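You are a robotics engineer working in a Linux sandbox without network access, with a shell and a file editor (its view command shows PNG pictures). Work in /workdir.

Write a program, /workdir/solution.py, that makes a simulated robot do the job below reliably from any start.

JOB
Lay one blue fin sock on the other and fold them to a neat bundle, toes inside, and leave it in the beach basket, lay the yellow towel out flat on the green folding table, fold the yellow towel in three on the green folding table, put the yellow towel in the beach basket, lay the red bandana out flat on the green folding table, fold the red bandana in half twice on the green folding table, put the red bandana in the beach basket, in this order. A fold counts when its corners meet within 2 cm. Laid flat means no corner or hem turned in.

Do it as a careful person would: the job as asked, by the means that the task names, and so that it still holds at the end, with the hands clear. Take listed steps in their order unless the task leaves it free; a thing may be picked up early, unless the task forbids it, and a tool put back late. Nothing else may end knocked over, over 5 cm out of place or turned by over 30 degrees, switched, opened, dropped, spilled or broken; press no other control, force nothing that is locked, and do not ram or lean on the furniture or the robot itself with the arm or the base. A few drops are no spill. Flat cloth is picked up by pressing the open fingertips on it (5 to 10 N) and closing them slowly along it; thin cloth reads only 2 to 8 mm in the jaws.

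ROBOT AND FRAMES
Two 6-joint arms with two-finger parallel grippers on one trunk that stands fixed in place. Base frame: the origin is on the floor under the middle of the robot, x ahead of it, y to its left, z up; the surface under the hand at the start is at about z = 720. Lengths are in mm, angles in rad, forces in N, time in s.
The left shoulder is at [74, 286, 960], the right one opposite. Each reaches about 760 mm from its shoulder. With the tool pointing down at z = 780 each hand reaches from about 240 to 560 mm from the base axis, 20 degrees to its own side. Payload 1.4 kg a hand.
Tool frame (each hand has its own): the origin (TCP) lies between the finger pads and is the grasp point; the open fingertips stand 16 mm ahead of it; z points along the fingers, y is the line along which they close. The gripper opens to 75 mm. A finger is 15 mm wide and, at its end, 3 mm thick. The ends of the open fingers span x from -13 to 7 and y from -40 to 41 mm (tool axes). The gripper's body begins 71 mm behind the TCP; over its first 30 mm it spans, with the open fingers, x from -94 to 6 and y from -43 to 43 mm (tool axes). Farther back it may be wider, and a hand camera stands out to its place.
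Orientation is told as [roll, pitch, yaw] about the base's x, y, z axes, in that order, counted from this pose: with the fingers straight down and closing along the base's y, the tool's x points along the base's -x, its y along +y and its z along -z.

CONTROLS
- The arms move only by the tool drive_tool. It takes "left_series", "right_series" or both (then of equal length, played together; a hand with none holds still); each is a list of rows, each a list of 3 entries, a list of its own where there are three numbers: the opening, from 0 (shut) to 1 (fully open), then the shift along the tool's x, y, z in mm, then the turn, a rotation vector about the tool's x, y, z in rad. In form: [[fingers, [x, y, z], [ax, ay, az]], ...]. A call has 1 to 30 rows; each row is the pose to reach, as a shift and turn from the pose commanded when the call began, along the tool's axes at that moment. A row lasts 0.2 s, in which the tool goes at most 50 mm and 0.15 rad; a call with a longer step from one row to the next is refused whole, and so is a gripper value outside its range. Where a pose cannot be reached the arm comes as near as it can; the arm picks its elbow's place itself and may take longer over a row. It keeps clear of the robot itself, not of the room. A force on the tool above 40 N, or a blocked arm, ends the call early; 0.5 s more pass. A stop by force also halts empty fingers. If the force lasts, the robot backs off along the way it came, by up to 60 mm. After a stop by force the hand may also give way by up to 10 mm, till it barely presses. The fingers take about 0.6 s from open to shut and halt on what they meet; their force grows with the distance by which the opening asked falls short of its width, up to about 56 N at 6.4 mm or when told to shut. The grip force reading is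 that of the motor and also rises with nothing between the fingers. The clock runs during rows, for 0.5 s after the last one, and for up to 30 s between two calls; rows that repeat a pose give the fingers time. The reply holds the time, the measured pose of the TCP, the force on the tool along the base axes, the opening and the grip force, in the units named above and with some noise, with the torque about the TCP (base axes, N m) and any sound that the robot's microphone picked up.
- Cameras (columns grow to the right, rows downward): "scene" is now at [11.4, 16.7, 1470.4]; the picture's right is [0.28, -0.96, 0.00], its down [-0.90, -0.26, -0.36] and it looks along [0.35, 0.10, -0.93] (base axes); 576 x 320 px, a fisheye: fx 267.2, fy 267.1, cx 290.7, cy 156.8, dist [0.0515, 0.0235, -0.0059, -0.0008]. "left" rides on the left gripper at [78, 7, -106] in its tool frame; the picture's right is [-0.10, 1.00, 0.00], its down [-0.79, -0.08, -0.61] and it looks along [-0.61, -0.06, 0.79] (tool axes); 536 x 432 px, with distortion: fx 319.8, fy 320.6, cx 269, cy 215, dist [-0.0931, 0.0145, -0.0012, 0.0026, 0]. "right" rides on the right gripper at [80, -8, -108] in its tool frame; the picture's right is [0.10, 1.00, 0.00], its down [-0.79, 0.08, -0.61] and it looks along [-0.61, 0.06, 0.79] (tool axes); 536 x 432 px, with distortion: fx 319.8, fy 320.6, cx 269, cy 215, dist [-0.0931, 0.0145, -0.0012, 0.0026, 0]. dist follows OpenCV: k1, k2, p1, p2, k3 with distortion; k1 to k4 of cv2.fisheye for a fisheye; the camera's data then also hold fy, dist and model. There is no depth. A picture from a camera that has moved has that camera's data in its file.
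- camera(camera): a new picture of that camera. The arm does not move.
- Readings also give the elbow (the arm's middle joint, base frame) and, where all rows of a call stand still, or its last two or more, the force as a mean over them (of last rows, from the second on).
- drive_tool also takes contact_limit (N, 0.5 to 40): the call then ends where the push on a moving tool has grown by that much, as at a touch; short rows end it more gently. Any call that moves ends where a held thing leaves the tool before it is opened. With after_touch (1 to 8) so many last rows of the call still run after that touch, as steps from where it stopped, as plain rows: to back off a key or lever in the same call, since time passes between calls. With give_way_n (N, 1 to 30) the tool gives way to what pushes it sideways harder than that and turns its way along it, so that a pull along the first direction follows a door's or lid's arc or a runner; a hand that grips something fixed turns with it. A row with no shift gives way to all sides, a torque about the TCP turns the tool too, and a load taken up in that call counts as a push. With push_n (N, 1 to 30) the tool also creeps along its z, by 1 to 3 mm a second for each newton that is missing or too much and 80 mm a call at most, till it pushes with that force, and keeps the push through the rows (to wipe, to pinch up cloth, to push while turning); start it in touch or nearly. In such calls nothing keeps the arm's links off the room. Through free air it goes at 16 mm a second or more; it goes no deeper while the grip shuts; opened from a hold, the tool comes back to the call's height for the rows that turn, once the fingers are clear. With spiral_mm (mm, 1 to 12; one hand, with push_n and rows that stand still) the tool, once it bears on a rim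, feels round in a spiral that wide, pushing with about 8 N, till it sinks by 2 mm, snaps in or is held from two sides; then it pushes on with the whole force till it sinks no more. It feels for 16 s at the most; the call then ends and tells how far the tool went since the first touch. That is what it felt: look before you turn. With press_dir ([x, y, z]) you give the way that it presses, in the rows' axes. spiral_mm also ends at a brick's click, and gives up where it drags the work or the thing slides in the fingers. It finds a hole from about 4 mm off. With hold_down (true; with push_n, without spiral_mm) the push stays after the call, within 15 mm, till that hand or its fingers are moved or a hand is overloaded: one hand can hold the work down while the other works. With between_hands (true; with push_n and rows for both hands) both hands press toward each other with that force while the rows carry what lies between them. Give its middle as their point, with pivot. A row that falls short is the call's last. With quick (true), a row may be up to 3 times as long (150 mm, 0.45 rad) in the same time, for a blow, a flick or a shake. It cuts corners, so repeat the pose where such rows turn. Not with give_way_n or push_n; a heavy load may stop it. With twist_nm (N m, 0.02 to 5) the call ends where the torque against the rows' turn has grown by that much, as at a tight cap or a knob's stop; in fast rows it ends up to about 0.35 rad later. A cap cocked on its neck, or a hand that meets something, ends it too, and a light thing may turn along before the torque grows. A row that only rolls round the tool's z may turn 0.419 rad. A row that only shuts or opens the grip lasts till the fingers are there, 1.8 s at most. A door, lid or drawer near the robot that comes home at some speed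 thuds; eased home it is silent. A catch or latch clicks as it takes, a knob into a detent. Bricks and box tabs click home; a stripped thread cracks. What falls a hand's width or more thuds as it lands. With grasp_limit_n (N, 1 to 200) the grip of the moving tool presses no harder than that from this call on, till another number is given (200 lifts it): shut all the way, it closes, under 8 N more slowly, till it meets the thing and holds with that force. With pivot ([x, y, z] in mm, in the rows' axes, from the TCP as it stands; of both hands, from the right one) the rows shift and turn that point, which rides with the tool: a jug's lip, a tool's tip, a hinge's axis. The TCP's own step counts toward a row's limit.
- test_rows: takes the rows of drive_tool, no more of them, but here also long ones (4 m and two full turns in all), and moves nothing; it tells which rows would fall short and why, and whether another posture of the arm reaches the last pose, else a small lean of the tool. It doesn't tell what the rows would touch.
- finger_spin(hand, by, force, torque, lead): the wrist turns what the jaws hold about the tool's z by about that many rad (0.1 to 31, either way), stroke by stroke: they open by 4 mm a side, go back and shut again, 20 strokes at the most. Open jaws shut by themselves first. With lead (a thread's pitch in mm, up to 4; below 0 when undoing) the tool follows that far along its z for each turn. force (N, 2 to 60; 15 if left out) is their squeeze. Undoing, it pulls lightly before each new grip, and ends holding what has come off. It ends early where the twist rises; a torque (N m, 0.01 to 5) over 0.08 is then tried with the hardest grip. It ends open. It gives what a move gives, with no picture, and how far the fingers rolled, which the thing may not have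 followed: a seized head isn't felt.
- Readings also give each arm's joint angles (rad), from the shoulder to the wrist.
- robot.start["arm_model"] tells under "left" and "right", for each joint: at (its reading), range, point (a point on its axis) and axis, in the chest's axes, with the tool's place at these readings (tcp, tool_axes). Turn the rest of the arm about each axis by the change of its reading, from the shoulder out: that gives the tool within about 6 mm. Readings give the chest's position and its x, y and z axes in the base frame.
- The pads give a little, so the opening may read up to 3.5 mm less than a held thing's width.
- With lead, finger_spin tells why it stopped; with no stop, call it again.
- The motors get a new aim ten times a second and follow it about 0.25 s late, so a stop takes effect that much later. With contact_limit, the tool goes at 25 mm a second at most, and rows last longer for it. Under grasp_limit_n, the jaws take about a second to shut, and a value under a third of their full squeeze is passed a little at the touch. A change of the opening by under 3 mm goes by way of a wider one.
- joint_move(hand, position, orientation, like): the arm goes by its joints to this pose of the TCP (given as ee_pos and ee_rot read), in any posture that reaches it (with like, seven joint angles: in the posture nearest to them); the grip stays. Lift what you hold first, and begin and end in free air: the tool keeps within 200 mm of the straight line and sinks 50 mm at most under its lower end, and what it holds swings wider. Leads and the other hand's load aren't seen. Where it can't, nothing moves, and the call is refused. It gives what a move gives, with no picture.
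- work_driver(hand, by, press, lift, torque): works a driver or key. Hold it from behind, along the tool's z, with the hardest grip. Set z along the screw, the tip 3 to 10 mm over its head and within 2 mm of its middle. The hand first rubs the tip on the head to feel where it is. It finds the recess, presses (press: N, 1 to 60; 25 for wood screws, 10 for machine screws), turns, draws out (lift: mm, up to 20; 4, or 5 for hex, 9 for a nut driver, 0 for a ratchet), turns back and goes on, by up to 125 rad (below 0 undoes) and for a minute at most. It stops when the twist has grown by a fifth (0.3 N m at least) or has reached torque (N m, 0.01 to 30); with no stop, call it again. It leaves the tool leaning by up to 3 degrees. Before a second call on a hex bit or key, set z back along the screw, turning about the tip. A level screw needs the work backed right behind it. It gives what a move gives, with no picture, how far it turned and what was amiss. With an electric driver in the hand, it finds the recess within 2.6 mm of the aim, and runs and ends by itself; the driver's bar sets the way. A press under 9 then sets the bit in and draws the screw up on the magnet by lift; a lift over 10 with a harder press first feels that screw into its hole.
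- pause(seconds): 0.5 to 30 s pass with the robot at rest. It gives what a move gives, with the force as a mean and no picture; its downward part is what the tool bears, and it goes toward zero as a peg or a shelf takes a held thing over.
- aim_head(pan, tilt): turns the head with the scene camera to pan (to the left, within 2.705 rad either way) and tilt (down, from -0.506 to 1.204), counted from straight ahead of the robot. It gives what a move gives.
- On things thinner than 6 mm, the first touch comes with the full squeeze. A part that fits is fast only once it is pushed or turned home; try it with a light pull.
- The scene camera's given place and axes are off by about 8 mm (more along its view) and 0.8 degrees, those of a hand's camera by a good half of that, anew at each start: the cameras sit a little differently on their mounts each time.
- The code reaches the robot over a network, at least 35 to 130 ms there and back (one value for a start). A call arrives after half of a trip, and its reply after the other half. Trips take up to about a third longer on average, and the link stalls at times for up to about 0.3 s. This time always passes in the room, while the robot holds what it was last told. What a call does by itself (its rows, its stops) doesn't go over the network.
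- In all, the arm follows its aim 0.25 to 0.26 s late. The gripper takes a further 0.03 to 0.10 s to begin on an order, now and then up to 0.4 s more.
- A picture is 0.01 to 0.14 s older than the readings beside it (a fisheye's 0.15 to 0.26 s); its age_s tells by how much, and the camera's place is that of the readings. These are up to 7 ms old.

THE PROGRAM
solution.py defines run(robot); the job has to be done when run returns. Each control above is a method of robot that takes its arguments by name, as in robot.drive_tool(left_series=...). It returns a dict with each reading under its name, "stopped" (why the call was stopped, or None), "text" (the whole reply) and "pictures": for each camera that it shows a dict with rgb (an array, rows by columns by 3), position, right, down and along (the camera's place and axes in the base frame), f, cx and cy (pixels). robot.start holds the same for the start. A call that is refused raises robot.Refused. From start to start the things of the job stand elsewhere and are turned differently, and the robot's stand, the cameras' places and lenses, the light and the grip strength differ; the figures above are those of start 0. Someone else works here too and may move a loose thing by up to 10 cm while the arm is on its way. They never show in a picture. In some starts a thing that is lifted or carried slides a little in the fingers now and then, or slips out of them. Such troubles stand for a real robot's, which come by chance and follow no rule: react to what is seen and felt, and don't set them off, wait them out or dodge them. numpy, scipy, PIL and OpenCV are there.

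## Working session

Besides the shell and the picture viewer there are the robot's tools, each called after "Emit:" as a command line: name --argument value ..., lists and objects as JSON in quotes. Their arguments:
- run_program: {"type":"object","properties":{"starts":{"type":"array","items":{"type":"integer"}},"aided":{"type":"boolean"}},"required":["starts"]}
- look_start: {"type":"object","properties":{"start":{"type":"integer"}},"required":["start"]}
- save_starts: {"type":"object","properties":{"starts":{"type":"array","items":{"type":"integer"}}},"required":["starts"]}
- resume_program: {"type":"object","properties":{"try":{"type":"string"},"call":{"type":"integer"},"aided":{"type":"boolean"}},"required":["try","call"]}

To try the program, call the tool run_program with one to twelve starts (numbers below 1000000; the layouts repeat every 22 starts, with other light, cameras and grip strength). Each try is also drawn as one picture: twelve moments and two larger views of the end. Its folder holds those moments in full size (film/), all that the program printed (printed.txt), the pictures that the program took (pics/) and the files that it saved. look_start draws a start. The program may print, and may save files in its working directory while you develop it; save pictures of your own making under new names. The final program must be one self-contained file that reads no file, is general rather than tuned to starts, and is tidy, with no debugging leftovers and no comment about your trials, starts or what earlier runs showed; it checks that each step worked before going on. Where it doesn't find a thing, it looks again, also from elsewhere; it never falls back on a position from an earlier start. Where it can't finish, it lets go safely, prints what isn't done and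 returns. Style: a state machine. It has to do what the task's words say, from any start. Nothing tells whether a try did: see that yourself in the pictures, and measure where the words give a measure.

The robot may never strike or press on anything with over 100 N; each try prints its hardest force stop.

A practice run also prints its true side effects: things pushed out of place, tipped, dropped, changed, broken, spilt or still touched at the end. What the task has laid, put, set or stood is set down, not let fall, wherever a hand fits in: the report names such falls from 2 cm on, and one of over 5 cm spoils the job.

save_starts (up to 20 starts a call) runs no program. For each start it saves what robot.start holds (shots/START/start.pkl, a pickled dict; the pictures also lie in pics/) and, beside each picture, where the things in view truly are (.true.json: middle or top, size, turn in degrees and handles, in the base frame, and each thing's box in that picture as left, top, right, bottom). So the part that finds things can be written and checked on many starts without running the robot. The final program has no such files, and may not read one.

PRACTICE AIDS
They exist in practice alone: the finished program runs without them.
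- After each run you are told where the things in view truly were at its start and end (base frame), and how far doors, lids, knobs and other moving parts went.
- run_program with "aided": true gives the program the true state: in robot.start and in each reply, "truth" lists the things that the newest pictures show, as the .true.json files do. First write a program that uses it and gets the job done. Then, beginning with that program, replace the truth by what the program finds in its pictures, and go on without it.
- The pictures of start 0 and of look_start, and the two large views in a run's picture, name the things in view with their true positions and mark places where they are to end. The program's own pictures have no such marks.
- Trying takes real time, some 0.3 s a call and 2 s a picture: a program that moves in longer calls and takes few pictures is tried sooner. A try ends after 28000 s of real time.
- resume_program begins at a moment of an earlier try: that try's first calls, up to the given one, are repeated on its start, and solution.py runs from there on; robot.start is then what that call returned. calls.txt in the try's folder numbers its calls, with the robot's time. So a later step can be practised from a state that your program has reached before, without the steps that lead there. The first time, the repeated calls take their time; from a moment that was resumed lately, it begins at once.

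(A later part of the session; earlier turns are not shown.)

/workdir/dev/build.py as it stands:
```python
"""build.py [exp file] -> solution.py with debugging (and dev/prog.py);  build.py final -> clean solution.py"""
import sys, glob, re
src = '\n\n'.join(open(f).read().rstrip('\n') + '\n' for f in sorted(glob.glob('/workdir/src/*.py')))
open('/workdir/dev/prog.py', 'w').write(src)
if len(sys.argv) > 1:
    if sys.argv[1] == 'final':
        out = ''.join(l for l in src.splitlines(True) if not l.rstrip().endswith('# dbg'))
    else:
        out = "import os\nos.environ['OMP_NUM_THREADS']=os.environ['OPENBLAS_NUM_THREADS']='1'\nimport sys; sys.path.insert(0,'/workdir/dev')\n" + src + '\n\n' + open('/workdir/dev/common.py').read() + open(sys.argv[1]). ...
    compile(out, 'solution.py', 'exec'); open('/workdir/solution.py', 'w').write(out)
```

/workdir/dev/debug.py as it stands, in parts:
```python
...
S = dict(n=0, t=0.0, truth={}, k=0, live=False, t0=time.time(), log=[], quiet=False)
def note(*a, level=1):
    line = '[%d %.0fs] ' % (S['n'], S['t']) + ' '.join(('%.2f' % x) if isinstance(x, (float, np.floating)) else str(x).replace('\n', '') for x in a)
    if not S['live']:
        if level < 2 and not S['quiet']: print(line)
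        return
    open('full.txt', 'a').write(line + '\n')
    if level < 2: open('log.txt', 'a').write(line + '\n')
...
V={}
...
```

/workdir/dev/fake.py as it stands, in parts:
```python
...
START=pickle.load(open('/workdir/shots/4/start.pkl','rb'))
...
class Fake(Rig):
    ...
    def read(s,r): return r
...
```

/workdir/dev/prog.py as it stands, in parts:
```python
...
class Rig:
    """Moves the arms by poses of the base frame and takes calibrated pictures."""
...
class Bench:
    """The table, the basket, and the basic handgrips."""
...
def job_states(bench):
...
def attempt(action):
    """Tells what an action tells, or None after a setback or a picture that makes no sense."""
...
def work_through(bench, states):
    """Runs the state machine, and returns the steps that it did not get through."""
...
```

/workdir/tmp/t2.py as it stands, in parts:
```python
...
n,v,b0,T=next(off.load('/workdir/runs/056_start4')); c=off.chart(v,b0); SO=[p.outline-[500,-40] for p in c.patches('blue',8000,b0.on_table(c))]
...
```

```bash
cd /workdir && grep -n -A4 "def farthest" src/b_vision.py; grep -n "farthest" src/*.py dev/off.py dev/fake.py | head; python3 - <<'E'
import re
s=open('src/b_vision.py').read()
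s2=re.sub(r"    def farthest\(.*?\n(        .*\n)+\n","",s,count=1)
print(len(s)-len(s2)); open('src/b_vision.py','w').write(s2)
E
cat > dev/exp24.py <<'E'
def experiment(robot):
    V.update(trials=[],real=4500,shots=0)
    b=Bench(Rig(robot)); S=job_states(b)
    if work_through(b,S[:1]): return
    pickle.dump((b.rig.mounts,{h:a.errors for h,a in b.rig.arms.items()},*[(r.centre,r.angle,r.size) for r in (b.table,b.basket)]),open(f'/workdir/dev/cache/{START}.pkl','wb'))
    note('LEFT',work_through(b,S[1:])); attempt(b.park)
E
python3 dev/build.py dev/exp24.py; (timeout 100 python3 tmp/t2.py 7 2>&1 | cut -c1-110 | tail -50)
```

```text
188:    def farthest(self, way):
189-        return self.outline[np.argmax(self.outline @ way)]
190-
191-    def corners(self, leg=34.0, widest=2.3):
192-        """The places where the outline comes to a point."""
src/b_vision.py:188:    def farthest(self, way):
89
   cuffs 1 0s
   toes 0 0s
   cuffs 0 0s
   stow 0 1s
   check 0 0s
   room 1 0s
   -> [628. 394.]
   room 0 0s
   out 0 0s
   room 0 0s
   lay 0 0s
   draw True 0s
     slide [475.   0.] 1.57 [465.  -0.] 0.86
   fold the towel in three 1 4s
     slide [457.   5.] 0.71 [465.   0.] 0.71
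   fold the towel in three 1 3s
     slide [500.   0.] 0.0 [490.  -0.] 0.0
   fold the towel in three 1 2s
     flip
   fold the towel in three 1 1s
   fold the towel in three 0 0s
     slide [413.   0.] -0.0 [403.   0.] -0.0
   put the towel in the basket 1 1s
     draw
   put the towel in the basket 1 1s
     draw
   put the towel in the basket 1 1s
     draw
   put the towel in the basket 1 0s
     draw
   put the towel in the basket 1 1s
   again SETBACK the towel is not in view @['stow', 'look', 'find'] 1s
   lay 0 0s
   draw True 0s
     flip
   fold the bandana in half 1 1s
   fold the bandana in half 0 0s
     slide [426.  -0.] 1.57 [436.  -0.] 1.57
   fold the bandana in half again 1 1s
     flip
   fold the bandana in half again 1 3s
   fold the bandana in half again 1 0s
   fold the bandana in half again 1 1s
   fold the bandana in half again 2 0s
     slide [448.   0.] 0.79 [438.   0.] 0.79
   put the bandana in the basket 1 1s
     draw
   put the bandana in the basket 1 1s
   put the bandana in the basket 0 0s
   again SETBACK the bandana is not in view @['stow', 'look', 'find'] 1s
```

Emit:
run_program --starts '[66,68,69,70,71,73,74,78,79,80,82,86]' --aided true

```text
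start 66: the program ran to its end; ended at 1533 s after 964 calls; force stops 0; side effects: none; picture: runs/091_start66/film.png
truly, at the start (base frame, mm): beach basket top [550.0, 400.0, 724.0], turned 90.0 degrees; blue fin sock middle [570.0, -76.0, 723.0], its own corners (two of the hem, then the upper outer ends) [[721.0, -184.0, 726.0], [607.0, -1.0, 722.0], [384.0, -17.0, 723.0], [394.0, -92.0, 726.0]], the middle of its top edge [591.0, -97.0, 722.0], 100% lying open; blue fin sock middle [575.0, 100.0, 723.0], its own corners (two of the hem, then the upper outer ends) [[696.0, -41.0, 726.0], [630.0, 165.0, 722.0], [409.0, 203.0, 723.0], [401.0, 128.0, 726.0]], the middle of its top edge [591.0, 75.0, 722.0], 100% lying open; yellow towel middle [609.0, -442.0, 743.0], its own corners [[661.0, -484.0, 723.0], [571.0, -565.0, 723.0], [510.0, -502.0, 732.0], [709.0, -313.0, 764.0]], 27% lying open; green folding table top [450.0, -10.0, 720.0], turned 90.0 degrees; red bandana middle [309.0, -422.0, 751.0], its own corners [[268.0, -409.0, 721.0], [403.0, -319.0, 722.0], [260.0, -430.0, 799.0], [216.0, -546.0, 721.0]], 15% lying open
truly, at the end (base frame, mm): beach basket top [524.0, 402.0, 724.0], turned 85.0 degrees; blue fin sock middle [653.0, 320.0, 743.0], its own corners (two of the hem, then the upper outer ends) [[624.0, 307.0, 745.0], [685.0, 379.0, 737.0], [694.0, 345.0, 769.0], [686.0, 290.0, 767.0]], the middle of its top edge [661.0, 291.0, 740.0], 36% lying open; blue fin sock middle [654.0, 322.0, 742.0], its own corners (two of the hem, then the upper outer ends) [[619.0, 307.0, 743.0], [687.0, 380.0, 753.0], [706.0, 344.0, 754.0], [695.0, 289.0, 748.0]], the middle of its top edge [669.0, 289.0, 739.0], 32% lying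 open; yellow towel middle [452.0, 419.0, 736.0], its own corners [[550.0, 531.0, 781.0], [520.0, 270.0, 739.0], [345.0, 281.0, 727.0], [391.0, 544.0, 757.0]], 33% lying open; green folding table top [450.0, -10.0, 720.0], turned 90.0 degrees; red bandana middle [500.0, 413.0, 743.0], its own corners [[510.0, 277.0, 742.0], [515.0, 281.0, 748.0], [503.0, 275.0, 752.0], [518.0, 281.0, 748.0]], 22% lying open; beach basket middle [524.0, 402.0, 740.0], turned 85.0 degrees; middle sliding door middle [81.0, 688.0, 1032.0], slid to 950.0 (shut 0.0, open 950.0); inner sliding door middle [86.0, 728.0, 1032.0], slid to 1900.0 (shut 0.0, open 1900.0)
truly, parts that move: middle sliding door slides from 0 (shut) to 950 (open) mm: 950 at the start, 950 to 950 on the way, 950 at the end; inner sliding door slides from 0 (shut) to 1900 (open) mm: 1900 at the start, 1900 to 1900 on the way, 1900 at the end; jaw of the second pink peg turns from 0 (shut) to 17 (open) degrees: -0 at the start, -0 to -0 on the way, -0 at the end; jaw of the third green peg turns from 0 (shut) to 17 (open) degrees: -0 at the start, -0 to -0 on the way, -0 at the end; jaw of the third orange peg turns from 0 (shut) to 17 (open) degrees: -0 at the start, -0 to -0 on the way, -0 at the end
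84 s, find the table and the basket: done
159 s, lay one sock on the other: done
182 s, fold the toes in: done
204 s, fold the cuffs over: done
235 s, put the socks in the basket: done
239 s, check the socks in the basket: done
249 s, move the bandana aside: done
284 s, draw the towel out: done
293 s, make room for the towel: done
411 s, lay the towel out flat: done
447 s, fold the towel in three: done
580 s, put the towel in the basket: to be done over
690 s, lay the towel out flat: done
727 s, fold the towel in three: done
786 s, put the towel in the basket: done
1008 s, lay the bandana out flat: done
1061 s, fold the bandana in half: done
1159 s, fold the bandana in half again: to be done over
1361 s, lay the bandana out flat: done
1412 s, fold the bandana in half: done
1488 s, fold the bandana in half again: done
1532 s, put the bandana in the basket: done

start 68: the program ran to its end; ended at 1110 s after 722 calls; force stops 0; side effects: none; picture: runs/091_start68/film.png
truly, at the start (base frame, mm): beach basket top [493.0, -573.0, 724.0], turned 88.0 degrees; blue fin sock middle [380.0, -74.0, 723.0], its own corners (two of the hem, then the upper outer ends) [[229.0, 34.0, 726.0], [343.0, -149.0, 722.0], [566.0, -133.0, 723.0], [556.0, -58.0, 726.0]], the middle of its top edge [359.0, -53.0, 722.0], 100% lying open; blue fin sock middle [375.0, -250.0, 723.0], its own corners (two of the hem, then the upper outer ends) [[254.0, -109.0, 726.0], [320.0, -315.0, 722.0], [541.0, -353.0, 723.0], [549.0, -278.0, 726.0]], the middle of its top edge [359.0, -225.0, 722.0], 100% lying open; yellow towel middle [361.0, 273.0, 741.0], its own corners [[310.0, 315.0, 723.0], [405.0, 405.0, 723.0], [453.0, 337.0, 735.0], [295.0, 128.0, 726.0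]], 27% lying open; green folding table top [500.0, -140.0, 720.0], turned -90.0 degrees; red bandana middle [662.0, 245.0, 749.0], its own corners [[684.0, 237.0, 721.0], [556.0, 154.0, 721.0], [733.0, 237.0, 721.0], [753.0, 361.0, 740.0]], 14% lying open
truly, at the end (base frame, mm): beach basket top [492.0, -579.0, 724.0], turned 89.0 degrees; blue fin sock middle [625.0, -512.0, 742.0], its own corners (two of the hem, then the upper outer ends) [[646.0, -519.0, 745.0], [614.0, -567.0, 751.0], [568.0, -539.0, 744.0], [569.0, -472.0, 729.0]], the middle of its top edge [638.0, -485.0, 725.0], 34% lying open; blue fin sock middle [627.0, -509.0, 740.0], its own corners (two of the hem, then the upper outer ends) [[659.0, -512.0, 741.0], [614.0, -559.0, 756.0], [563.0, -550.0, 729.0], [577.0, -502.0, 726.0]], the middle of its top edge [634.0, -475.0, 731.0], 30% lying open; yellow towel middle [416.0, -584.0, 737.0], its own corners [[518.0, -499.0, 734.0], [491.0, -725.0, 772.0], [328.0, -710.0, 727.0], [339.0, -437.0, 758.0]], 33% lying open; green folding table top [500.0, -140.0, 720.0], turned -90.0 degrees; red bandana middle [466.0, -583.0, 746.0], its own corners [[509.0, -446.0, 750.0], [494.0, -454.0, 745.0], [498.0, -459.0, 759.0], [493.0, -454.0, 754.0]], 25% lying open; beach basket middle [492.0, -579.0, 740.0], turned 89.0 degrees
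truly, parts that move: middle sliding door slides from 0 (shut) to 950 (open) mm: 950 at the start, 950 to 950 on the way, 950 at the end
81 s, find the table and the basket: done
132 s, lay one sock on the other: done
153 s, fold the toes in: done
173 s, fold the cuffs over: done
199 s, put the socks in the basket: done
202 s, check the socks in the basket: done
231 s, move the bandana aside: done
255 s, draw the towel out: done
259 s, make room for the towel: done
419 s, lay the towel out flat: done
517 s, fold the towel in three: done
605 s, put the towel in the basket: done
962 s, lay the bandana out flat: done
1008 s, fold the bandana in half: done
Setback: a move fell short: out of reach
1079 s, fold the bandana in half again: done
1109 s, put the bandana in the basket: done

start 69: the program ran to its end; ended at 1761 s after 1088 calls; force stops 0; side effects: none; picture: runs/091_start69/film.png
truly, at the start (base frame, mm): blue fin sock middle [380.0, -274.0, 723.0], its own corners (two of the hem, then the upper outer ends) [[229.0, -166.0, 726.0], [343.0, -350.0, 722.0], [566.0, -333.0, 723.0], [556.0, -258.0, 726.0]], the middle of its top edge [359.0, -253.0, 722.0], 100% lying open; blue fin sock middle [375.0, -451.0, 723.0], its own corners (two of the hem, then the upper outer ends) [[254.0, -309.0, 726.0], [320.0, -515.0, 722.0], [541.0, -553.0, 723.0], [549.0, -478.0, 726.0]], the middle of its top edge [359.0, -425.0, 722.0], 100% lying open; yellow towel middle [385.0, 47.0, 743.0], its own corners [[337.0, 82.0, 723.0], [421.0, 166.0, 724.0], [466.0, 114.0, 732.0], [256.0, -19.0, 723.0]], 25% lying open; green folding table top [500.0, -340.0, 720.0], turned -90.0 degrees; red bandana middle [653.0, 96.0, 750.0], its own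 corners [[682.0, 99.0, 721.0], [614.0, -46.0, 726.0], [714.0, 96.0, 721.0], [679.0, 241.0, 721.0]], 14% lying open
truly, at the end (base frame, mm): yellow towel middle [345.0, -759.0, 737.0], its own corners [[441.0, -889.0, 766.0], [433.0, -616.0, 740.0], [258.0, -612.0, 746.0], [339.0, -847.0, 726.0]], 35% lying open; green folding table top [500.0, -340.0, 720.0], turned -90.0 degrees; red bandana middle [411.0, -9.0, 723.0], its own corners [[237.0, -202.0, 726.0], [603.0, -111.0, 721.0], [603.0, 204.0, 721.0], [243.0, 138.0, 721.0]], 83% lying open
74 s, find the table and the basket: done
122 s, lay one sock on the other: done
143 s, fold the toes in: done
163 s, fold the cuffs over: done
192 s, put the socks in the basket: done
196 s, check the socks in the basket: done
255 s, move the bandana aside: done
288 s, draw the towel out: done
291 s, make room for the towel: done
407 s, lay the towel out flat: done
467 s, fold the towel in three: to be done over
486 s, lay the towel out flat: done
513 s, fold the towel in three: done
566 s, put the towel in the basket: done
Setback: the pinch missed the bandana
982 s, lay the bandana out flat: done
996 s, fold the bandana in half: to be done over
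1053 s, lay the bandana out flat: done
1112 s, fold the bandana in half: done
1214 s, fold the bandana in half again: to be done over

start 70: the program ran to its end; ended at 875 s after 555 calls; force stops 0; side effects: none; picture: runs/091_start70/film.png
truly, at the start (base frame, mm): beach basket top [562.0, -427.0, 724.0], turned -94.0 degrees; blue fin sock middle [380.0, 26.0, 723.0], its own corners (two of the hem, then the upper outer ends) [[229.0, 134.0, 726.0], [343.0, -50.0, 722.0], [566.0, -33.0, 723.0], [556.0, 42.0, 726.0]], the middle of its top edge [359.0, 47.0, 722.0], 100% lying open; blue fin sock middle [375.0, -151.0, 723.0], its own corners (two of the hem, then the upper outer ends) [[254.0, -9.0, 726.0], [320.0, -215.0, 722.0], [541.0, -253.0, 723.0], [549.0, -178.0, 726.0]], the middle of its top edge [359.0, -125.0, 722.0], 100% lying open; yellow towel middle [327.0, 296.0, 741.0], its own corners [[275.0, 336.0, 723.0], [360.0, 420.0, 724.0], [409.0, 360.0, 731.0], [205.0, 237.0, 723.0]], 26% lying open; green folding table top [500.0, -40.0, 720.0], turned -90.0 degrees; red bandana middle [604.0, 299.0, 749.0], its own corners [[623.0, 312.0, 721.0], [528.0, 172.0, 731.0], [669.0, 329.0, 733.0], [685.0, 436.0, 721.0]], 15% lying open
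truly, at the end (base frame, mm): beach basket top [560.0, -434.0, 724.0], turned -94.0 degrees; blue fin sock middle [702.0, -371.0, 742.0], its own corners (two of the hem, then the upper outer ends) [[722.0, -366.0, 750.0], [697.0, -434.0, 751.0], [653.0, -399.0, 749.0], [647.0, -332.0, 738.0]], the middle of its top edge [716.0, -352.0, 725.0], 34% lying open; blue fin sock middle [702.0, -367.0, 741.0], its own corners (two of the hem, then the upper outer ends) [[732.0, -347.0, 747.0], [697.0, -428.0, 755.0], [646.0, -402.0, 726.0], [663.0, -348.0, 726.0]], the middle of its top edge [707.0, -344.0, 733.0], 32% lying open; yellow towel middle [482.0, -441.0, 736.0], its own corners [[587.0, -309.0, 733.0], [564.0, -583.0, 772.0], [404.0, -562.0, 756.0], [411.0, -287.0, 741.0]], 35% lying open; green folding table top [500.0, -40.0, 720.0], turned -90.0 degrees; red bandana middle [524.0, -433.0, 741.0], its own corners [[544.0, -293.0, 749.0], [537.0, -312.0, 762.0], [540.0, -295.0, 753.0], [547.0, -300.0, 748.0]], 25% lying open; beach basket middle [560.0, -434.0, 740.0], turned -94.0 degrees
truly, parts that move: middle sliding door slides from 0 (shut) to 950 (open) mm: 950 at the start, 950 to 950 on the way, 950 at the end; jaw of the third orange peg turns from 0 (shut) to 17 (open) degrees: -0 at the start, -0 to -0 on the way, -0 at the end; jaw of the second pink peg turns from 0 (shut) to 17 (open) degrees: -0 at the start, -0 to -0 on the way, -0 at the end; jaw of the third green peg turns from 0 (shut) to 17 (open) degrees: -0 at the start, -0 to -0 on the way, -0 at the end; jaw of the first blue peg turns from 0 (shut) to 17 (open) degrees: -0 at the start, -0 to -0 on the way, -0 at the end
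84 s, find the table and the basket: done
139 s, lay one sock on the other: done
158 s, fold the toes in: done
181 s, fold the cuffs over: done
206 s, put the socks in the basket: done
210 s, check the socks in the basket: done
249 s, move the bandana aside: done
285 s, draw the towel out: done
288 s, make room for the towel: done
374 s, lay the towel out flat: done
445 s, fold the towel in three: to be done over
467 s, lay the towel out flat: done
496 s, fold the towel in three: done
542 s, put the towel in the basket: done
726 s, lay the bandana out flat: done
771 s, fold the bandana in half: done
844 s, fold the bandana in half again: done
874 s, put the bandana in the basket: done

start 71: the program ran to its end; ended at 925 s after 620 calls; force stops 0; side effects: none; picture: runs/091_start71/film.png
truly, at the start (base frame, mm): blue fin sock middle [330.0, -224.0, 723.0], its own corners (two of the hem, then the upper outer ends) [[179.0, -116.0, 726.0], [293.0, -300.0, 722.0], [516.0, -283.0, 723.0], [506.0, -208.0, 726.0]], the middle of its top edge [309.0, -203.0, 722.0], 100% lying open; blue fin sock middle [325.0, -401.0, 723.0], its own corners (two of the hem, then the upper outer ends) [[204.0, -259.0, 726.0], [270.0, -465.0, 722.0], [491.0, -503.0, 723.0], [499.0, -428.0, 726.0]], the middle of its top edge [309.0, -375.0, 722.0], 100% lying open; yellow towel middle [269.0, 125.0, 742.0], its own corners [[220.0, 159.0, 723.0], [296.0, 252.0, 723.0], [352.0, 192.0, 732.0], [162.0, 73.0, 723.0]], 25% lying open; green folding table top [450.0, -290.0, 720.0], turned -90.0 degrees; red bandana middle [561.0, 94.0, 748.0], its own corners [[572.0, 105.0, 721.0], [553.0, -50.0, 726.0], [614.0, 114.0, 723.0], [530.0, 235.0, 721.0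]], 14% lying open
truly, at the end (base frame, mm): beach basket top [350.0, -701.0, 724.0], turned -90.0 degrees; blue fin sock middle [489.0, -616.0, 742.0], its own corners (two of the hem, then the upper outer ends) [[502.0, -630.0, 749.0], [478.0, -674.0, 748.0], [429.0, -634.0, 747.0], [438.0, -568.0, 734.0]], the middle of its top edge [504.0, -589.0, 728.0], 36% lying open; yellow towel middle [277.0, -710.0, 736.0], its own corners [[380.0, -575.0, 729.0], [366.0, -841.0, 772.0], [198.0, -839.0, 743.0], [201.0, -563.0, 755.0]], 36% lying open; green folding table top [450.0, -290.0, 720.0], turned -90.0 degrees; red bandana middle [342.0, -715.0, 740.0], its own corners [[370.0, -579.0, 746.0], [377.0, -583.0, 735.0], [377.0, -582.0, 734.0], [361.0, -596.0, 753.0]], 24% lying open; beach basket middle [350.0, -701.0, 740.0], turned -90.0 degrees
73 s, find the table and the basket: done
161 s, lay one sock on the other: done
182 s, fold the toes in: done
202 s, fold the cuffs over: done
236 s, put the socks in the basket: done
239 s, check the socks in the basket: done
278 s, move the bandana aside: done
313 s, draw the towel out: done
316 s, make room for the towel: done
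435 s, lay the towel out flat: done
456 s, fold the towel in three: to be done over
472 s, lay the towel out flat: done
507 s, fold the towel in three: done
551 s, put the towel in the basket: done
672 s, lay the bandana out flat: done
728 s, fold the bandana in half: to be done over
786 s, lay the bandana out flat: done
829 s, fold the bandana in half: done
893 s, fold the bandana in half again: done
923 s, put the bandana in the basket: done

start 73: the program ran to its end; ended at 1788 s after 1147 calls; force stops 0; side effects: none; picture: runs/091_start73/film.png
truly, at the start (base frame, mm): beach basket top [476.0, -513.0, 724.0], turned -88.0 degrees; blue fin sock middle [430.0, -24.0, 723.0], its own corners (two of the hem, then the upper outer ends) [[279.0, 84.0, 726.0], [393.0, -99.0, 722.0], [616.0, -83.0, 723.0], [606.0, -8.0, 726.0]], the middle of its top edge [409.0, -3.0, 722.0], 100% lying open; blue fin sock middle [425.0, -200.0, 723.0], its own corners (two of the hem, then the upper outer ends) [[304.0, -59.0, 726.0], [370.0, -265.0, 722.0], [591.0, -303.0, 723.0], [599.0, -228.0, 726.0]], the middle of its top edge [409.0, -175.0, 722.0], 100% lying open; yellow towel middle [428.0, 295.0, 743.0], its own corners [[371.0, 310.0, 723.0], [415.0, 423.0, 725.0], [482.0, 387.0, 731.0], [349.0, 161.0, 756.0]], 24% lying open; green folding table top [550.0, -90.0, 720.0], turned -90.0 degrees; red bandana middle [726.0, 331.0, 750.0], its own corners [[748.0, 334.0, 721.0], [645.0, 210.0, 721.0], [787.0, 319.0, 723.0], [783.0, 450.0, 721.0]], 15% lying open
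truly, at the end (base frame, mm): beach basket top [475.0, -523.0, 724.0], turned -87.0 degrees; yellow towel middle [411.0, -542.0, 737.0], its own corners [[336.0, -668.0, 747.0], [322.0, -392.0, 727.0], [496.0, -400.0, 734.0], [489.0, -661.0, 783.0]], 33% lying open; green folding table top [550.0, -90.0, 720.0], turned -90.0 degrees; red bandana middle [436.0, 6.0, 722.0], its own corners [[236.0, 116.0, 728.0], [636.0, 98.0, 737.0], [649.0, 102.0, 723.0], [240.0, 116.0, 721.0]], 50% lying open
78 s, find the table and the basket: done
128 s, lay one sock on the other: done
149 s, fold the toes in: done
169 s, fold the cuffs over: done
192 s, put the socks in the basket: done
196 s, check the socks in the basket: done
242 s, move the bandana aside: done
278 s, draw the towel out: done
281 s, make room for the towel: done
359 s, lay the towel out flat: done
430 s, fold the towel in three: to be done over
474 s, lay the towel out flat: done
511 s, fold the towel in three: done
569 s, put the towel in the basket: done
748 s, lay the bandana out flat: done
793 s, fold the bandana in half: done
Setback: a move fell short: out of reach
Setback: a move fell short: out of reach
883 s, fold the bandana in half again: to be done over
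1050 s, lay the bandana out flat: done
1122 s, fold the bandana in half: done
1204 s, fold the bandana in half again: to be done over
1422 s, lay the bandana out flat: done
1467 s, fold the bandana in half: done
Setback: a move fell short: out of reach
1544 s, fold the bandana in half again: to be done over
1702 s, lay the bandana out flat: done
1750 s, fold the bandana in half: done
Setback: a move fell short: out of reach

start 74: the program ran to its end; ended at 1191 s after 771 calls; force stops 0; side effects: none; picture: runs/091_start74/film.png
truly, at the start (base frame, mm): beach basket top [450.0, -500.0, 724.0], turned -90.0 degrees; blue fin sock middle [430.0, -24.0, 723.0], its own corners (two of the hem, then the upper outer ends) [[279.0, 84.0, 726.0], [393.0, -99.0, 722.0], [616.0, -83.0, 723.0], [606.0, -8.0, 726.0]], the middle of its top edge [409.0, -3.0, 722.0], 100% lying open; blue fin sock middle [425.0, -200.0, 723.0], its own corners (two of the hem, then the upper outer ends) [[304.0, -59.0, 726.0], [370.0, -265.0, 722.0], [591.0, -303.0, 723.0], [599.0, -228.0, 726.0]], the middle of its top edge [409.0, -175.0, 722.0], 100% lying open; yellow towel middle [338.0, 275.0, 742.0], its own corners [[303.0, 317.0, 723.0], [410.0, 386.0, 728.0], [433.0, 310.0, 730.0], [192.0, 248.0, 748.0]], 25% lying open; green folding table top [550.0, -90.0, 720.0], turned -90.0 degrees; red bandana middle [657.0, 267.0, 744.0], its own corners [[672.0, 261.0, 721.0], [541.0, 164.0, 725.0], [691.0, 250.0, 721.0], [753.0, 367.0, 721.0]], 19% lying open
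truly, at the end (base frame, mm): beach basket top [450.0, -504.0, 724.0], turned -90.0 degrees; blue fin sock middle [578.0, -434.0, 743.0], its own corners (two of the hem, then the upper outer ends) [[587.0, -435.0, 754.0], [558.0, -492.0, 743.0], [534.0, -434.0, 749.0], [548.0, -380.0, 751.0]], the middle of its top edge [582.0, -407.0, 726.0], 33% lying open; blue fin sock middle [575.0, -432.0, 741.0], its own corners (two of the hem, then the upper outer ends) [[598.0, -431.0, 753.0], [544.0, -483.0, 749.0], [510.0, -444.0, 729.0], [535.0, -397.0, 725.0]], the middle of its top edge [580.0, -401.0, 732.0], 31% lying open; yellow towel middle [358.0, -511.0, 736.0], its own corners [[441.0, -652.0, 770.0], [440.0, -375.0, 731.0], [266.0, -368.0, 730.0], [296.0, -644.0, 759.0]], 33% lying open; green folding table top [550.0, -90.0, 720.0], turned -90.0 degrees; red bandana middle [424.0, -511.0, 740.0], its own corners [[444.0, -371.0, 734.0], [449.0, -394.0, 748.0], [446.0, -374.0, 746.0], [444.0, -379.0, 742.0]], 24% lying open; beach basket middle [450.0, -504.0, 740.0], turned -90.0 degrees
81 s, find the table and the basket: done
129 s, lay one sock on the other: done
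149 s, fold the toes in: done
171 s, fold the cuffs over: done
199 s, put the socks in the basket: done
202 s, check the socks in the basket: done
235 s, move the bandana aside: done
268 s, draw the towel out: done
271 s, make room for the towel: done
447 s, lay the towel out flat: done
467 s, fold the towel in three: to be done over
484 s, lay the towel out flat: done
501 s, fold the towel in three: to be done over
529 s, lay the towel out flat: done
559 s, fold the towel in three: to be done over
588 s, lay the towel out flat: done
606 s, fold the towel in three: to be done over
634 s, lay the towel out flat: done
674 s, fold the towel in three: to be done over
716 s, lay the towel out flat: done
804 s, fold the towel in three: done
833 s, put the towel in the basket: done
1053 s, lay the bandana out flat: done
1097 s, fold the bandana in half: done
1162 s, fold the bandana in half again: done
1189 s, put the bandana in the basket: done

start 78: the program ran to its end; ended at 1212 s after 761 calls; force stops 0; side effects: none; picture: runs/091_start78/film.png
truly, at the start (base frame, mm): blue fin sock middle [380.0, 26.0, 723.0], its own corners (two of the hem, then the upper outer ends) [[229.0, 134.0, 726.0], [343.0, -49.0, 722.0], [566.0, -33.0, 723.0], [556.0, 42.0, 726.0]], the middle of its top edge [359.0, 47.0, 722.0], 100% lying open; blue fin sock middle [375.0, -150.0, 723.0], its own corners (two of the hem, then the upper outer ends) [[254.0, -9.0, 726.0], [320.0, -215.0, 722.0], [541.0, -253.0, 723.0], [549.0, -178.0, 726.0]], the middle of its top edge [359.0, -125.0, 722.0], 100% lying open; yellow towel middle [381.0, 387.0, 742.0], its own corners [[326.0, 412.0, 723.0], [393.0, 515.0, 723.0], [462.0, 470.0, 731.0], [358.0,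 228.0, 730.0]], 26% lying open; green folding table top [500.0, -40.0, 720.0], turned -90.0 degrees; red bandana middle [680.0, 348.0, 748.0], its own corners [[699.0, 359.0, 721.0], [570.0, 260.0, 721.0], [772.0, 355.0, 731.0], [747.0, 483.0, 721.0]], 16% lying open
truly, at the end (base frame, mm): beach basket top [462.0, -476.0, 724.0], turned -87.0 degrees; blue fin sock middle [588.0, -407.0, 742.0], its own corners (two of the hem, then the upper outer ends) [[610.0, -403.0, 738.0], [569.0, -472.0, 739.0], [538.0, -421.0, 741.0], [543.0, -360.0, 747.0]], the middle of its top edge [596.0, -388.0, 729.0], 37% lying open; blue fin sock middle [592.0, -388.0, 739.0], its own corners (two of the hem, then the upper outer ends) [[616.0, -379.0, 745.0], [578.0, -450.0, 744.0], [538.0, -404.0, 725.0], [559.0, -353.0, 726.0]], the middle of its top edge [595.0, -365.0, 730.0], 32% lying open; yellow towel middle [384.0, -494.0, 736.0], its own corners [[478.0, -351.0, 727.0], [478.0, -593.0, 782.0], [308.0, -623.0, 763.0], [302.0, -348.0, 727.0]], 33% lying open; green folding table top [500.0, -40.0, 720.0], turned -90.0 degrees; red bandana middle [417.0, -480.0, 742.0], its own corners [[417.0, -357.0, 746.0], [406.0, -345.0, 752.0], [413.0, -347.0, 742.0], [422.0, -355.0, 744.0]], 24% lying open; beach basket middle [462.0, -476.0, 740.0], turned -87.0 degrees
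85 s, find the table and the basket: done
137 s, lay one sock on the other: done
158 s, fold the toes in: done
180 s, fold the cuffs over: done
211 s, put the socks in the basket: done
214 s, check the socks in the basket: done
243 s, move the bandana aside: done
276 s, draw the towel out: done
280 s, make room for the towel: done
446 s, lay the towel out flat: done
545 s, fold the towel in three: done
576 s, put the towel in the basket: done
700 s, lay the bandana out flat: done
756 s, fold the bandana in half: done
883 s, fold the bandana in half again: to be done over
1065 s, lay the bandana out flat: done
1111 s, fold the bandana in half: done
1182 s, fold the bandana in half again: done
1210 s, put the bandana in the basket: done

start 79: the program ran to its end; ended at 1016 s after 636 calls; force stops 0; side effects: none; picture: runs/091_start79/film.png
truly, at the start (base frame, mm): beach basket top [444.0, -781.0, 724.0], turned 87.0 degrees; blue fin sock middle [380.0, -274.0, 723.0], its own corners (two of the hem, then the upper outer ends) [[229.0, -166.0, 726.0], [343.0, -350.0, 722.0], [566.0, -333.0, 723.0], [556.0, -258.0, 726.0]], the middle of its top edge [359.0, -253.0, 722.0], 100% lying open; blue fin sock middle [375.0, -451.0, 723.0], its own corners (two of the hem, then the upper outer ends) [[254.0, -309.0, 726.0], [320.0, -515.0, 722.0], [541.0, -553.0, 723.0], [549.0, -478.0, 726.0]], the middle of its top edge [359.0, -425.0, 722.0], 100% lying open; yellow towel middle [341.0, 63.0, 740.0], its own corners [[306.0, 110.0, 723.0], [416.0, 178.0, 723.0], [447.0, 94.0, 735.0], [201.0, 49.0, 723.0]], 28% lying open; green folding table top [500.0, -340.0, 720.0], turned -90.0 degrees; red bandana middle [639.0, 35.0, 749.0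], its own corners [[660.0, 46.0, 721.0], [574.0, -98.0, 721.0], [701.0, 62.0, 773.0], [691.0, 196.0, 721.0]], 17% lying open
truly, at the end (base frame, mm): beach basket top [444.0, -781.0, 724.0], turned 87.0 degrees; blue fin sock middle [598.0, -716.0, 743.0], its own corners (two of the hem, then the upper outer ends) [[617.0, -704.0, 755.0], [598.0, -780.0, 734.0], [542.0, -745.0, 738.0], [539.0, -678.0, 727.0]], the middle of its top edge [615.0, -696.0, 725.0], 36% lying open; yellow towel middle [386.0, -795.0, 735.0], its own corners [[475.0, -652.0, 736.0], [464.0, -838.0, 735.0], [305.0, -911.0, 759.0], [313.0, -642.0, 729.0]], 32% lying open; green folding table top [500.0, -340.0, 720.0], turned -90.0 degrees; red bandana middle [441.0, -794.0, 742.0], its own corners [[476.0, -656.0, 742.0], [466.0, -679.0, 766.0], [477.0, -664.0, 736.0], [482.0, -666.0, 739.0]], 24% lying open; beach basket middle [444.0, -781.0, 740.0], turned 87.0 degrees
79 s, find the table and the basket: done
131 s, lay one sock on the other: done
152 s, fold the toes in: done
173 s, fold the cuffs over: done
199 s, put the socks in the basket: done
203 s, check the socks in the basket: done
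235 s, move the bandana aside: done
276 s, draw the towel out: done
280 s, make room for the towel: done
440 s, lay the towel out flat: done
468 s, fold the towel in three: done
501 s, put the towel in the basket: done
709 s, lay the bandana out flat: done
Setback: a move fell short: stopped in row 12 (right hand): the held thing left the tool; the commanded pose is now the measured one
735 s, fold the bandana in half: to be done over
779 s, lay the bandana out flat: done
825 s, fold the bandana in half: done
951 s, fold the bandana in half again: done
1014 s, put the bandana in the basket: done

start 80: the program ran to its end; ended at 1245 s after 803 calls; force stops 0; side effects: none; picture: runs/091_start80/film.png
truly, at the start (base frame, mm): beach basket top [390.0, -473.0, 724.0], turned 90.0 degrees; blue fin sock middle [380.0, 26.0, 723.0], its own corners (two of the hem, then the upper outer ends) [[229.0, 134.0, 726.0], [343.0, -50.0, 722.0], [566.0, -33.0, 723.0], [556.0, 42.0, 726.0]], the middle of its top edge [359.0, 47.0, 722.0], 100% lying open; blue fin sock middle [375.0, -151.0, 723.0], its own corners (two of the hem, then the upper outer ends) [[254.0, -9.0, 726.0], [320.0, -215.0, 722.0], [541.0, -253.0, 723.0], [549.0, -178.0, 726.0]], the middle of its top edge [359.0, -125.0, 722.0], 100% lying open; yellow towel middle [283.0, 345.0, 742.0], its own corners [[235.0, 384.0, 723.0], [328.0, 464.0, 724.0], [380.0, 411.0, 734.0], [218.0, 206.0, 727.0]], 26% lying open; green folding table top [500.0, -40.0, 720.0], turned -90.0 degrees; red bandana middle [571.0, 309.0, 749.0], its own corners [[593.0, 306.0, 721.0], [491.0, 185.0, 722.0], [618.0, 322.0, 721.0], [634.0, 450.0, 721.0]], 15% lying open
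truly, at the end (base frame, mm): beach basket top [390.0, -476.0, 724.0], turned 91.0 degrees; blue fin sock middle [511.0, -408.0, 743.0], its own corners (two of the hem, then the upper outer ends) [[524.0, -401.0, 753.0], [501.0, -468.0, 757.0], [463.0, -429.0, 744.0], [468.0, -364.0, 746.0]], the middle of its top edge [522.0, -388.0, 726.0], 35% lying open; blue fin sock middle [515.0, -391.0, 739.0], its own corners (two of the hem, then the upper outer ends) [[537.0, -393.0, 747.0], [499.0, -448.0, 757.0], [453.0, -423.0, 731.0], [465.0, -374.0, 726.0]], the middle of its top edge [520.0, -366.0, 727.0], 32% lying open; yellow towel middle [304.0, -483.0, 736.0], its own corners [[391.0, -614.0, 759.0], [399.0, -353.0, 730.0], [211.0, -340.0, 735.0], [226.0, -616.0, 756.0]], 35% lying open; green folding table top [500.0, -40.0, 720.0], turned -90.0 degrees; red bandana middle [352.0, -484.0, 743.0], its own corners [[375.0, -345.0, 755.0], [372.0, -359.0, 754.0], [358.0, -348.0, 760.0], [379.0, -358.0, 762.0]], 24% lying open; beach basket middle [390.0, -476.0, 740.0], turned 91.0 degrees
79 s, find the table and the basket: done
130 s, lay one sock on the other: done
150 s, fold the toes in: done
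171 s, fold the cuffs over: done
204 s, put the socks in the basket: done
208 s, check the socks in the basket: done
235 s, move the bandana aside: done
271 s, draw the towel out: done
275 s, make room for the towel: done
352 s, lay the towel out flat: done
388 s, fold the towel in three: done
427 s, put the towel in the basket: done
552 s, lay the bandana out flat: done
597 s, fold the bandana in half: done
Setback: a move fell short: out of reach
660 s, fold the bandana in half again: to be done over
880 s, lay the bandana out flat: done
961 s, fold the bandana in half: to be done over
1101 s, lay the bandana out flat: done
1145 s, fold the bandana in half: done
1216 s, fold the bandana in half again: done
1243 s, put the bandana in the basket: done

start 82: the program ran to its end; ended at 854 s after 533 calls; force stops 0; side effects: none; picture: runs/091_start82/film.png
truly, at the start (base frame, mm): beach basket top [523.0, 425.0, 724.0], turned 95.0 degrees; blue fin sock middle [570.0, -76.0, 723.0], its own corners (two of the hem, then the upper outer ends) [[721.0, -184.0, 726.0], [607.0, -1.0, 722.0], [384.0, -17.0, 723.0], [394.0, -92.0, 726.0]], the middle of its top edge [591.0, -97.0, 722.0], 100% lying open; blue fin sock middle [575.0, 100.0, 723.0], its own corners (two of the hem, then the upper outer ends) [[696.0, -41.0, 726.0], [630.0, 165.0, 722.0], [409.0, 203.0, 723.0], [401.0, 128.0, 726.0]], the middle of its top edge [591.0, 75.0, 722.0], 100% lying open; yellow towel middle [624.0, -412.0, 742.0], its own corners [[681.0, -444.0, 723.0], [612.0, -543.0, 723.0], [543.0, -489.0, 732.0], [724.0, -288.0, 759.0]], 26% lying open; green folding table top [450.0, -10.0, 720.0], turned 90.0 degrees; red bandana middle [321.0, -359.0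, 754.0], its own corners [[296.0, -369.0, 721.0], [382.0, -233.0, 721.0], [262.0, -358.0, 721.0], [283.0, -501.0, 721.0]], 15% lying open
truly, at the end (base frame, mm): beach basket top [521.0, 436.0, 724.0], turned 94.0 degrees; blue fin sock middle [660.0, 373.0, 744.0], its own corners (two of the hem, then the upper outer ends) [[638.0, 367.0, 744.0], [686.0, 428.0, 745.0], [710.0, 383.0, 760.0], [697.0, 337.0, 758.0]], the middle of its top edge [665.0, 341.0, 743.0], 33% lying open; blue fin sock middle [658.0, 379.0, 743.0], its own corners (two of the hem, then the upper outer ends) [[625.0, 371.0, 743.0], [694.0, 432.0, 743.0], [704.0, 394.0, 753.0], [692.0, 328.0, 740.0]], the middle of its top edge [671.0, 340.0, 735.0], 31% lying open; yellow towel middle [445.0, 442.0, 736.0], its own corners [[530.0, 577.0, 764.0], [515.0, 324.0, 753.0], [367.0, 287.0, 735.0], [371.0, 564.0, 751.0]], 34% lying open; green folding table top [450.0, -10.0, 720.0], turned 90.0 degrees; red bandana middle [511.0, 436.0, 740.0], its own corners [[559.0, 307.0, 736.0], [557.0, 306.0, 727.0], [545.0, 302.0, 753.0], [539.0, 303.0, 750.0]], 24% lying open; beach basket middle [521.0, 436.0, 740.0], turned 94.0 degrees; middle sliding door middle [81.0, 688.0, 1032.0], slid to 950.0 (shut 0.0, open 950.0); inner sliding door middle [86.0, 728.0, 1032.0], slid to 1900.0 (shut 0.0, open 1900.0)
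truly, parts that move: middle sliding door slides from 0 (shut) to 950 (open) mm: 950 at the start, 950 to 950 on the way, 950 at the end; inner sliding door slides from 0 (shut) to 1900 (open) mm: 1900 at the start, 1900 to 1900 on the way, 1900 at the end; jaw of the third orange peg turns from 0 (shut) to 17 (open) degrees: -0 at the start, -0 to -0 on the way, -0 at the end; jaw of the second pink peg turns from 0 (shut) to 17 (open) degrees: -0 at the start, -0 to -0 on the way, -0 at the end; jaw of the third green peg turns from 0 (shut) to 17 (open) degrees: -0 at the start, -0 to -0 on the way, -0 at the end
84 s, find the table and the basket: done
158 s, lay one sock on the other: done
180 s, fold the toes in: done
201 s, fold the cuffs over: done
233 s, put the socks in the basket: done
236 s, check the socks in the basket: done
274 s, move the bandana aside: done
305 s, draw the towel out: done
308 s, make room for the towel: done
397 s, lay the towel out flat: done
425 s, fold the towel in three: done
470 s, put the towel in the basket: done
654 s, lay the bandana out flat: done
718 s, fold the bandana in half: done
808 s, fold the bandana in half again: done
853 s, put the bandana in the basket: done

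start 86: the program ran to its end; ended at 908 s after 612 calls; force stops 0; side effects: none; picture: runs/091_start86/film.png
truly, at the start (base frame, mm): beach basket top [400.0, -550.0, 724.0], turned -90.0 degrees; blue fin sock middle [380.0, -74.0, 723.0], its own corners (two of the hem, then the upper outer ends) [[229.0, 34.0, 726.0], [343.0, -150.0, 722.0], [566.0, -133.0, 723.0], [556.0, -58.0, 726.0]], the middle of its top edge [359.0, -53.0, 722.0], 100% lying open; blue fin sock middle [375.0, -251.0, 723.0], its own corners (two of the hem, then the upper outer ends) [[254.0, -109.0, 726.0], [320.0, -315.0, 722.0], [541.0, -353.0, 723.0], [549.0, -278.0, 726.0]], the middle of its top edge [359.0, -225.0, 722.0], 100% lying open; yellow towel middle [291.0, 245.0, 741.0], its own corners [[247.0, 287.0, 723.0], [345.0, 362.0, 723.0], [383.0, 293.0, 732.0], [153.0, 191.0, 731.0]], 28% lying open; green folding table top [500.0, -140.0, 720.0], turned -90.0 degrees; red bandana middle [570.0, 242.0, 742.0], its own corners [[569.0, 249.0, 721.0], [473.0, 126.0, 724.0], [643.0, 222.0, 728.0], [616.0, 393.0, 725.0]], 23% lying open
truly, at the end (base frame, mm): beach basket top [400.0, -552.0, 724.0], turned -90.0 degrees; blue fin sock middle [533.0, -468.0, 744.0], its own corners (two of the hem, then the upper outer ends) [[550.0, -480.0, 754.0], [517.0, -523.0, 739.0], [479.0, -492.0, 749.0], [487.0, -426.0, 734.0]], the middle of its top edge [548.0, -437.0, 732.0], 29% lying open; blue fin sock middle [532.0, -475.0, 743.0], its own corners (two of the hem, then the upper outer ends) [[561.0, -479.0, 739.0], [506.0, -526.0, 751.0], [476.0, -506.0, 731.0], [494.0, -453.0, 725.0]], the middle of its top edge [535.0, -441.0, 736.0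], 29% lying open; yellow towel middle [326.0, -550.0, 736.0], its own corners [[417.0, -690.0, 758.0], [419.0, -419.0, 747.0], [270.0, -423.0, 775.0], [209.0, -634.0, 727.0]], 35% lying open; green folding table top [500.0, -140.0, 720.0], turned -90.0 degrees; red bandana middle [371.0, -548.0, 743.0], its own corners [[370.0, -418.0, 760.0], [365.0, -436.0, 748.0], [383.0, -410.0, 765.0], [389.0, -408.0, 763.0]], 25% lying open; beach basket middle [400.0, -552.0, 740.0], turned -90.0 degrees
80 s, find the table and the basket: done
129 s, lay one sock on the other: done
150 s, fold the toes in: done
170 s, fold the cuffs over: done
193 s, put the socks in the basket: done
197 s, check the socks in the basket: done
224 s, move the bandana aside: done
257 s, draw the towel out: done
261 s, make room for the towel: done
382 s, lay the towel out flat: done
480 s, fold the towel in three: done
511 s, put the towel in the basket: done
Setback: the bandana slipped out of the fingers
755 s, lay the bandana out flat: done
802 s, fold the bandana in half: done
878 s, fold the bandana in half again: done
906 s, put the bandana in the basket: done
```

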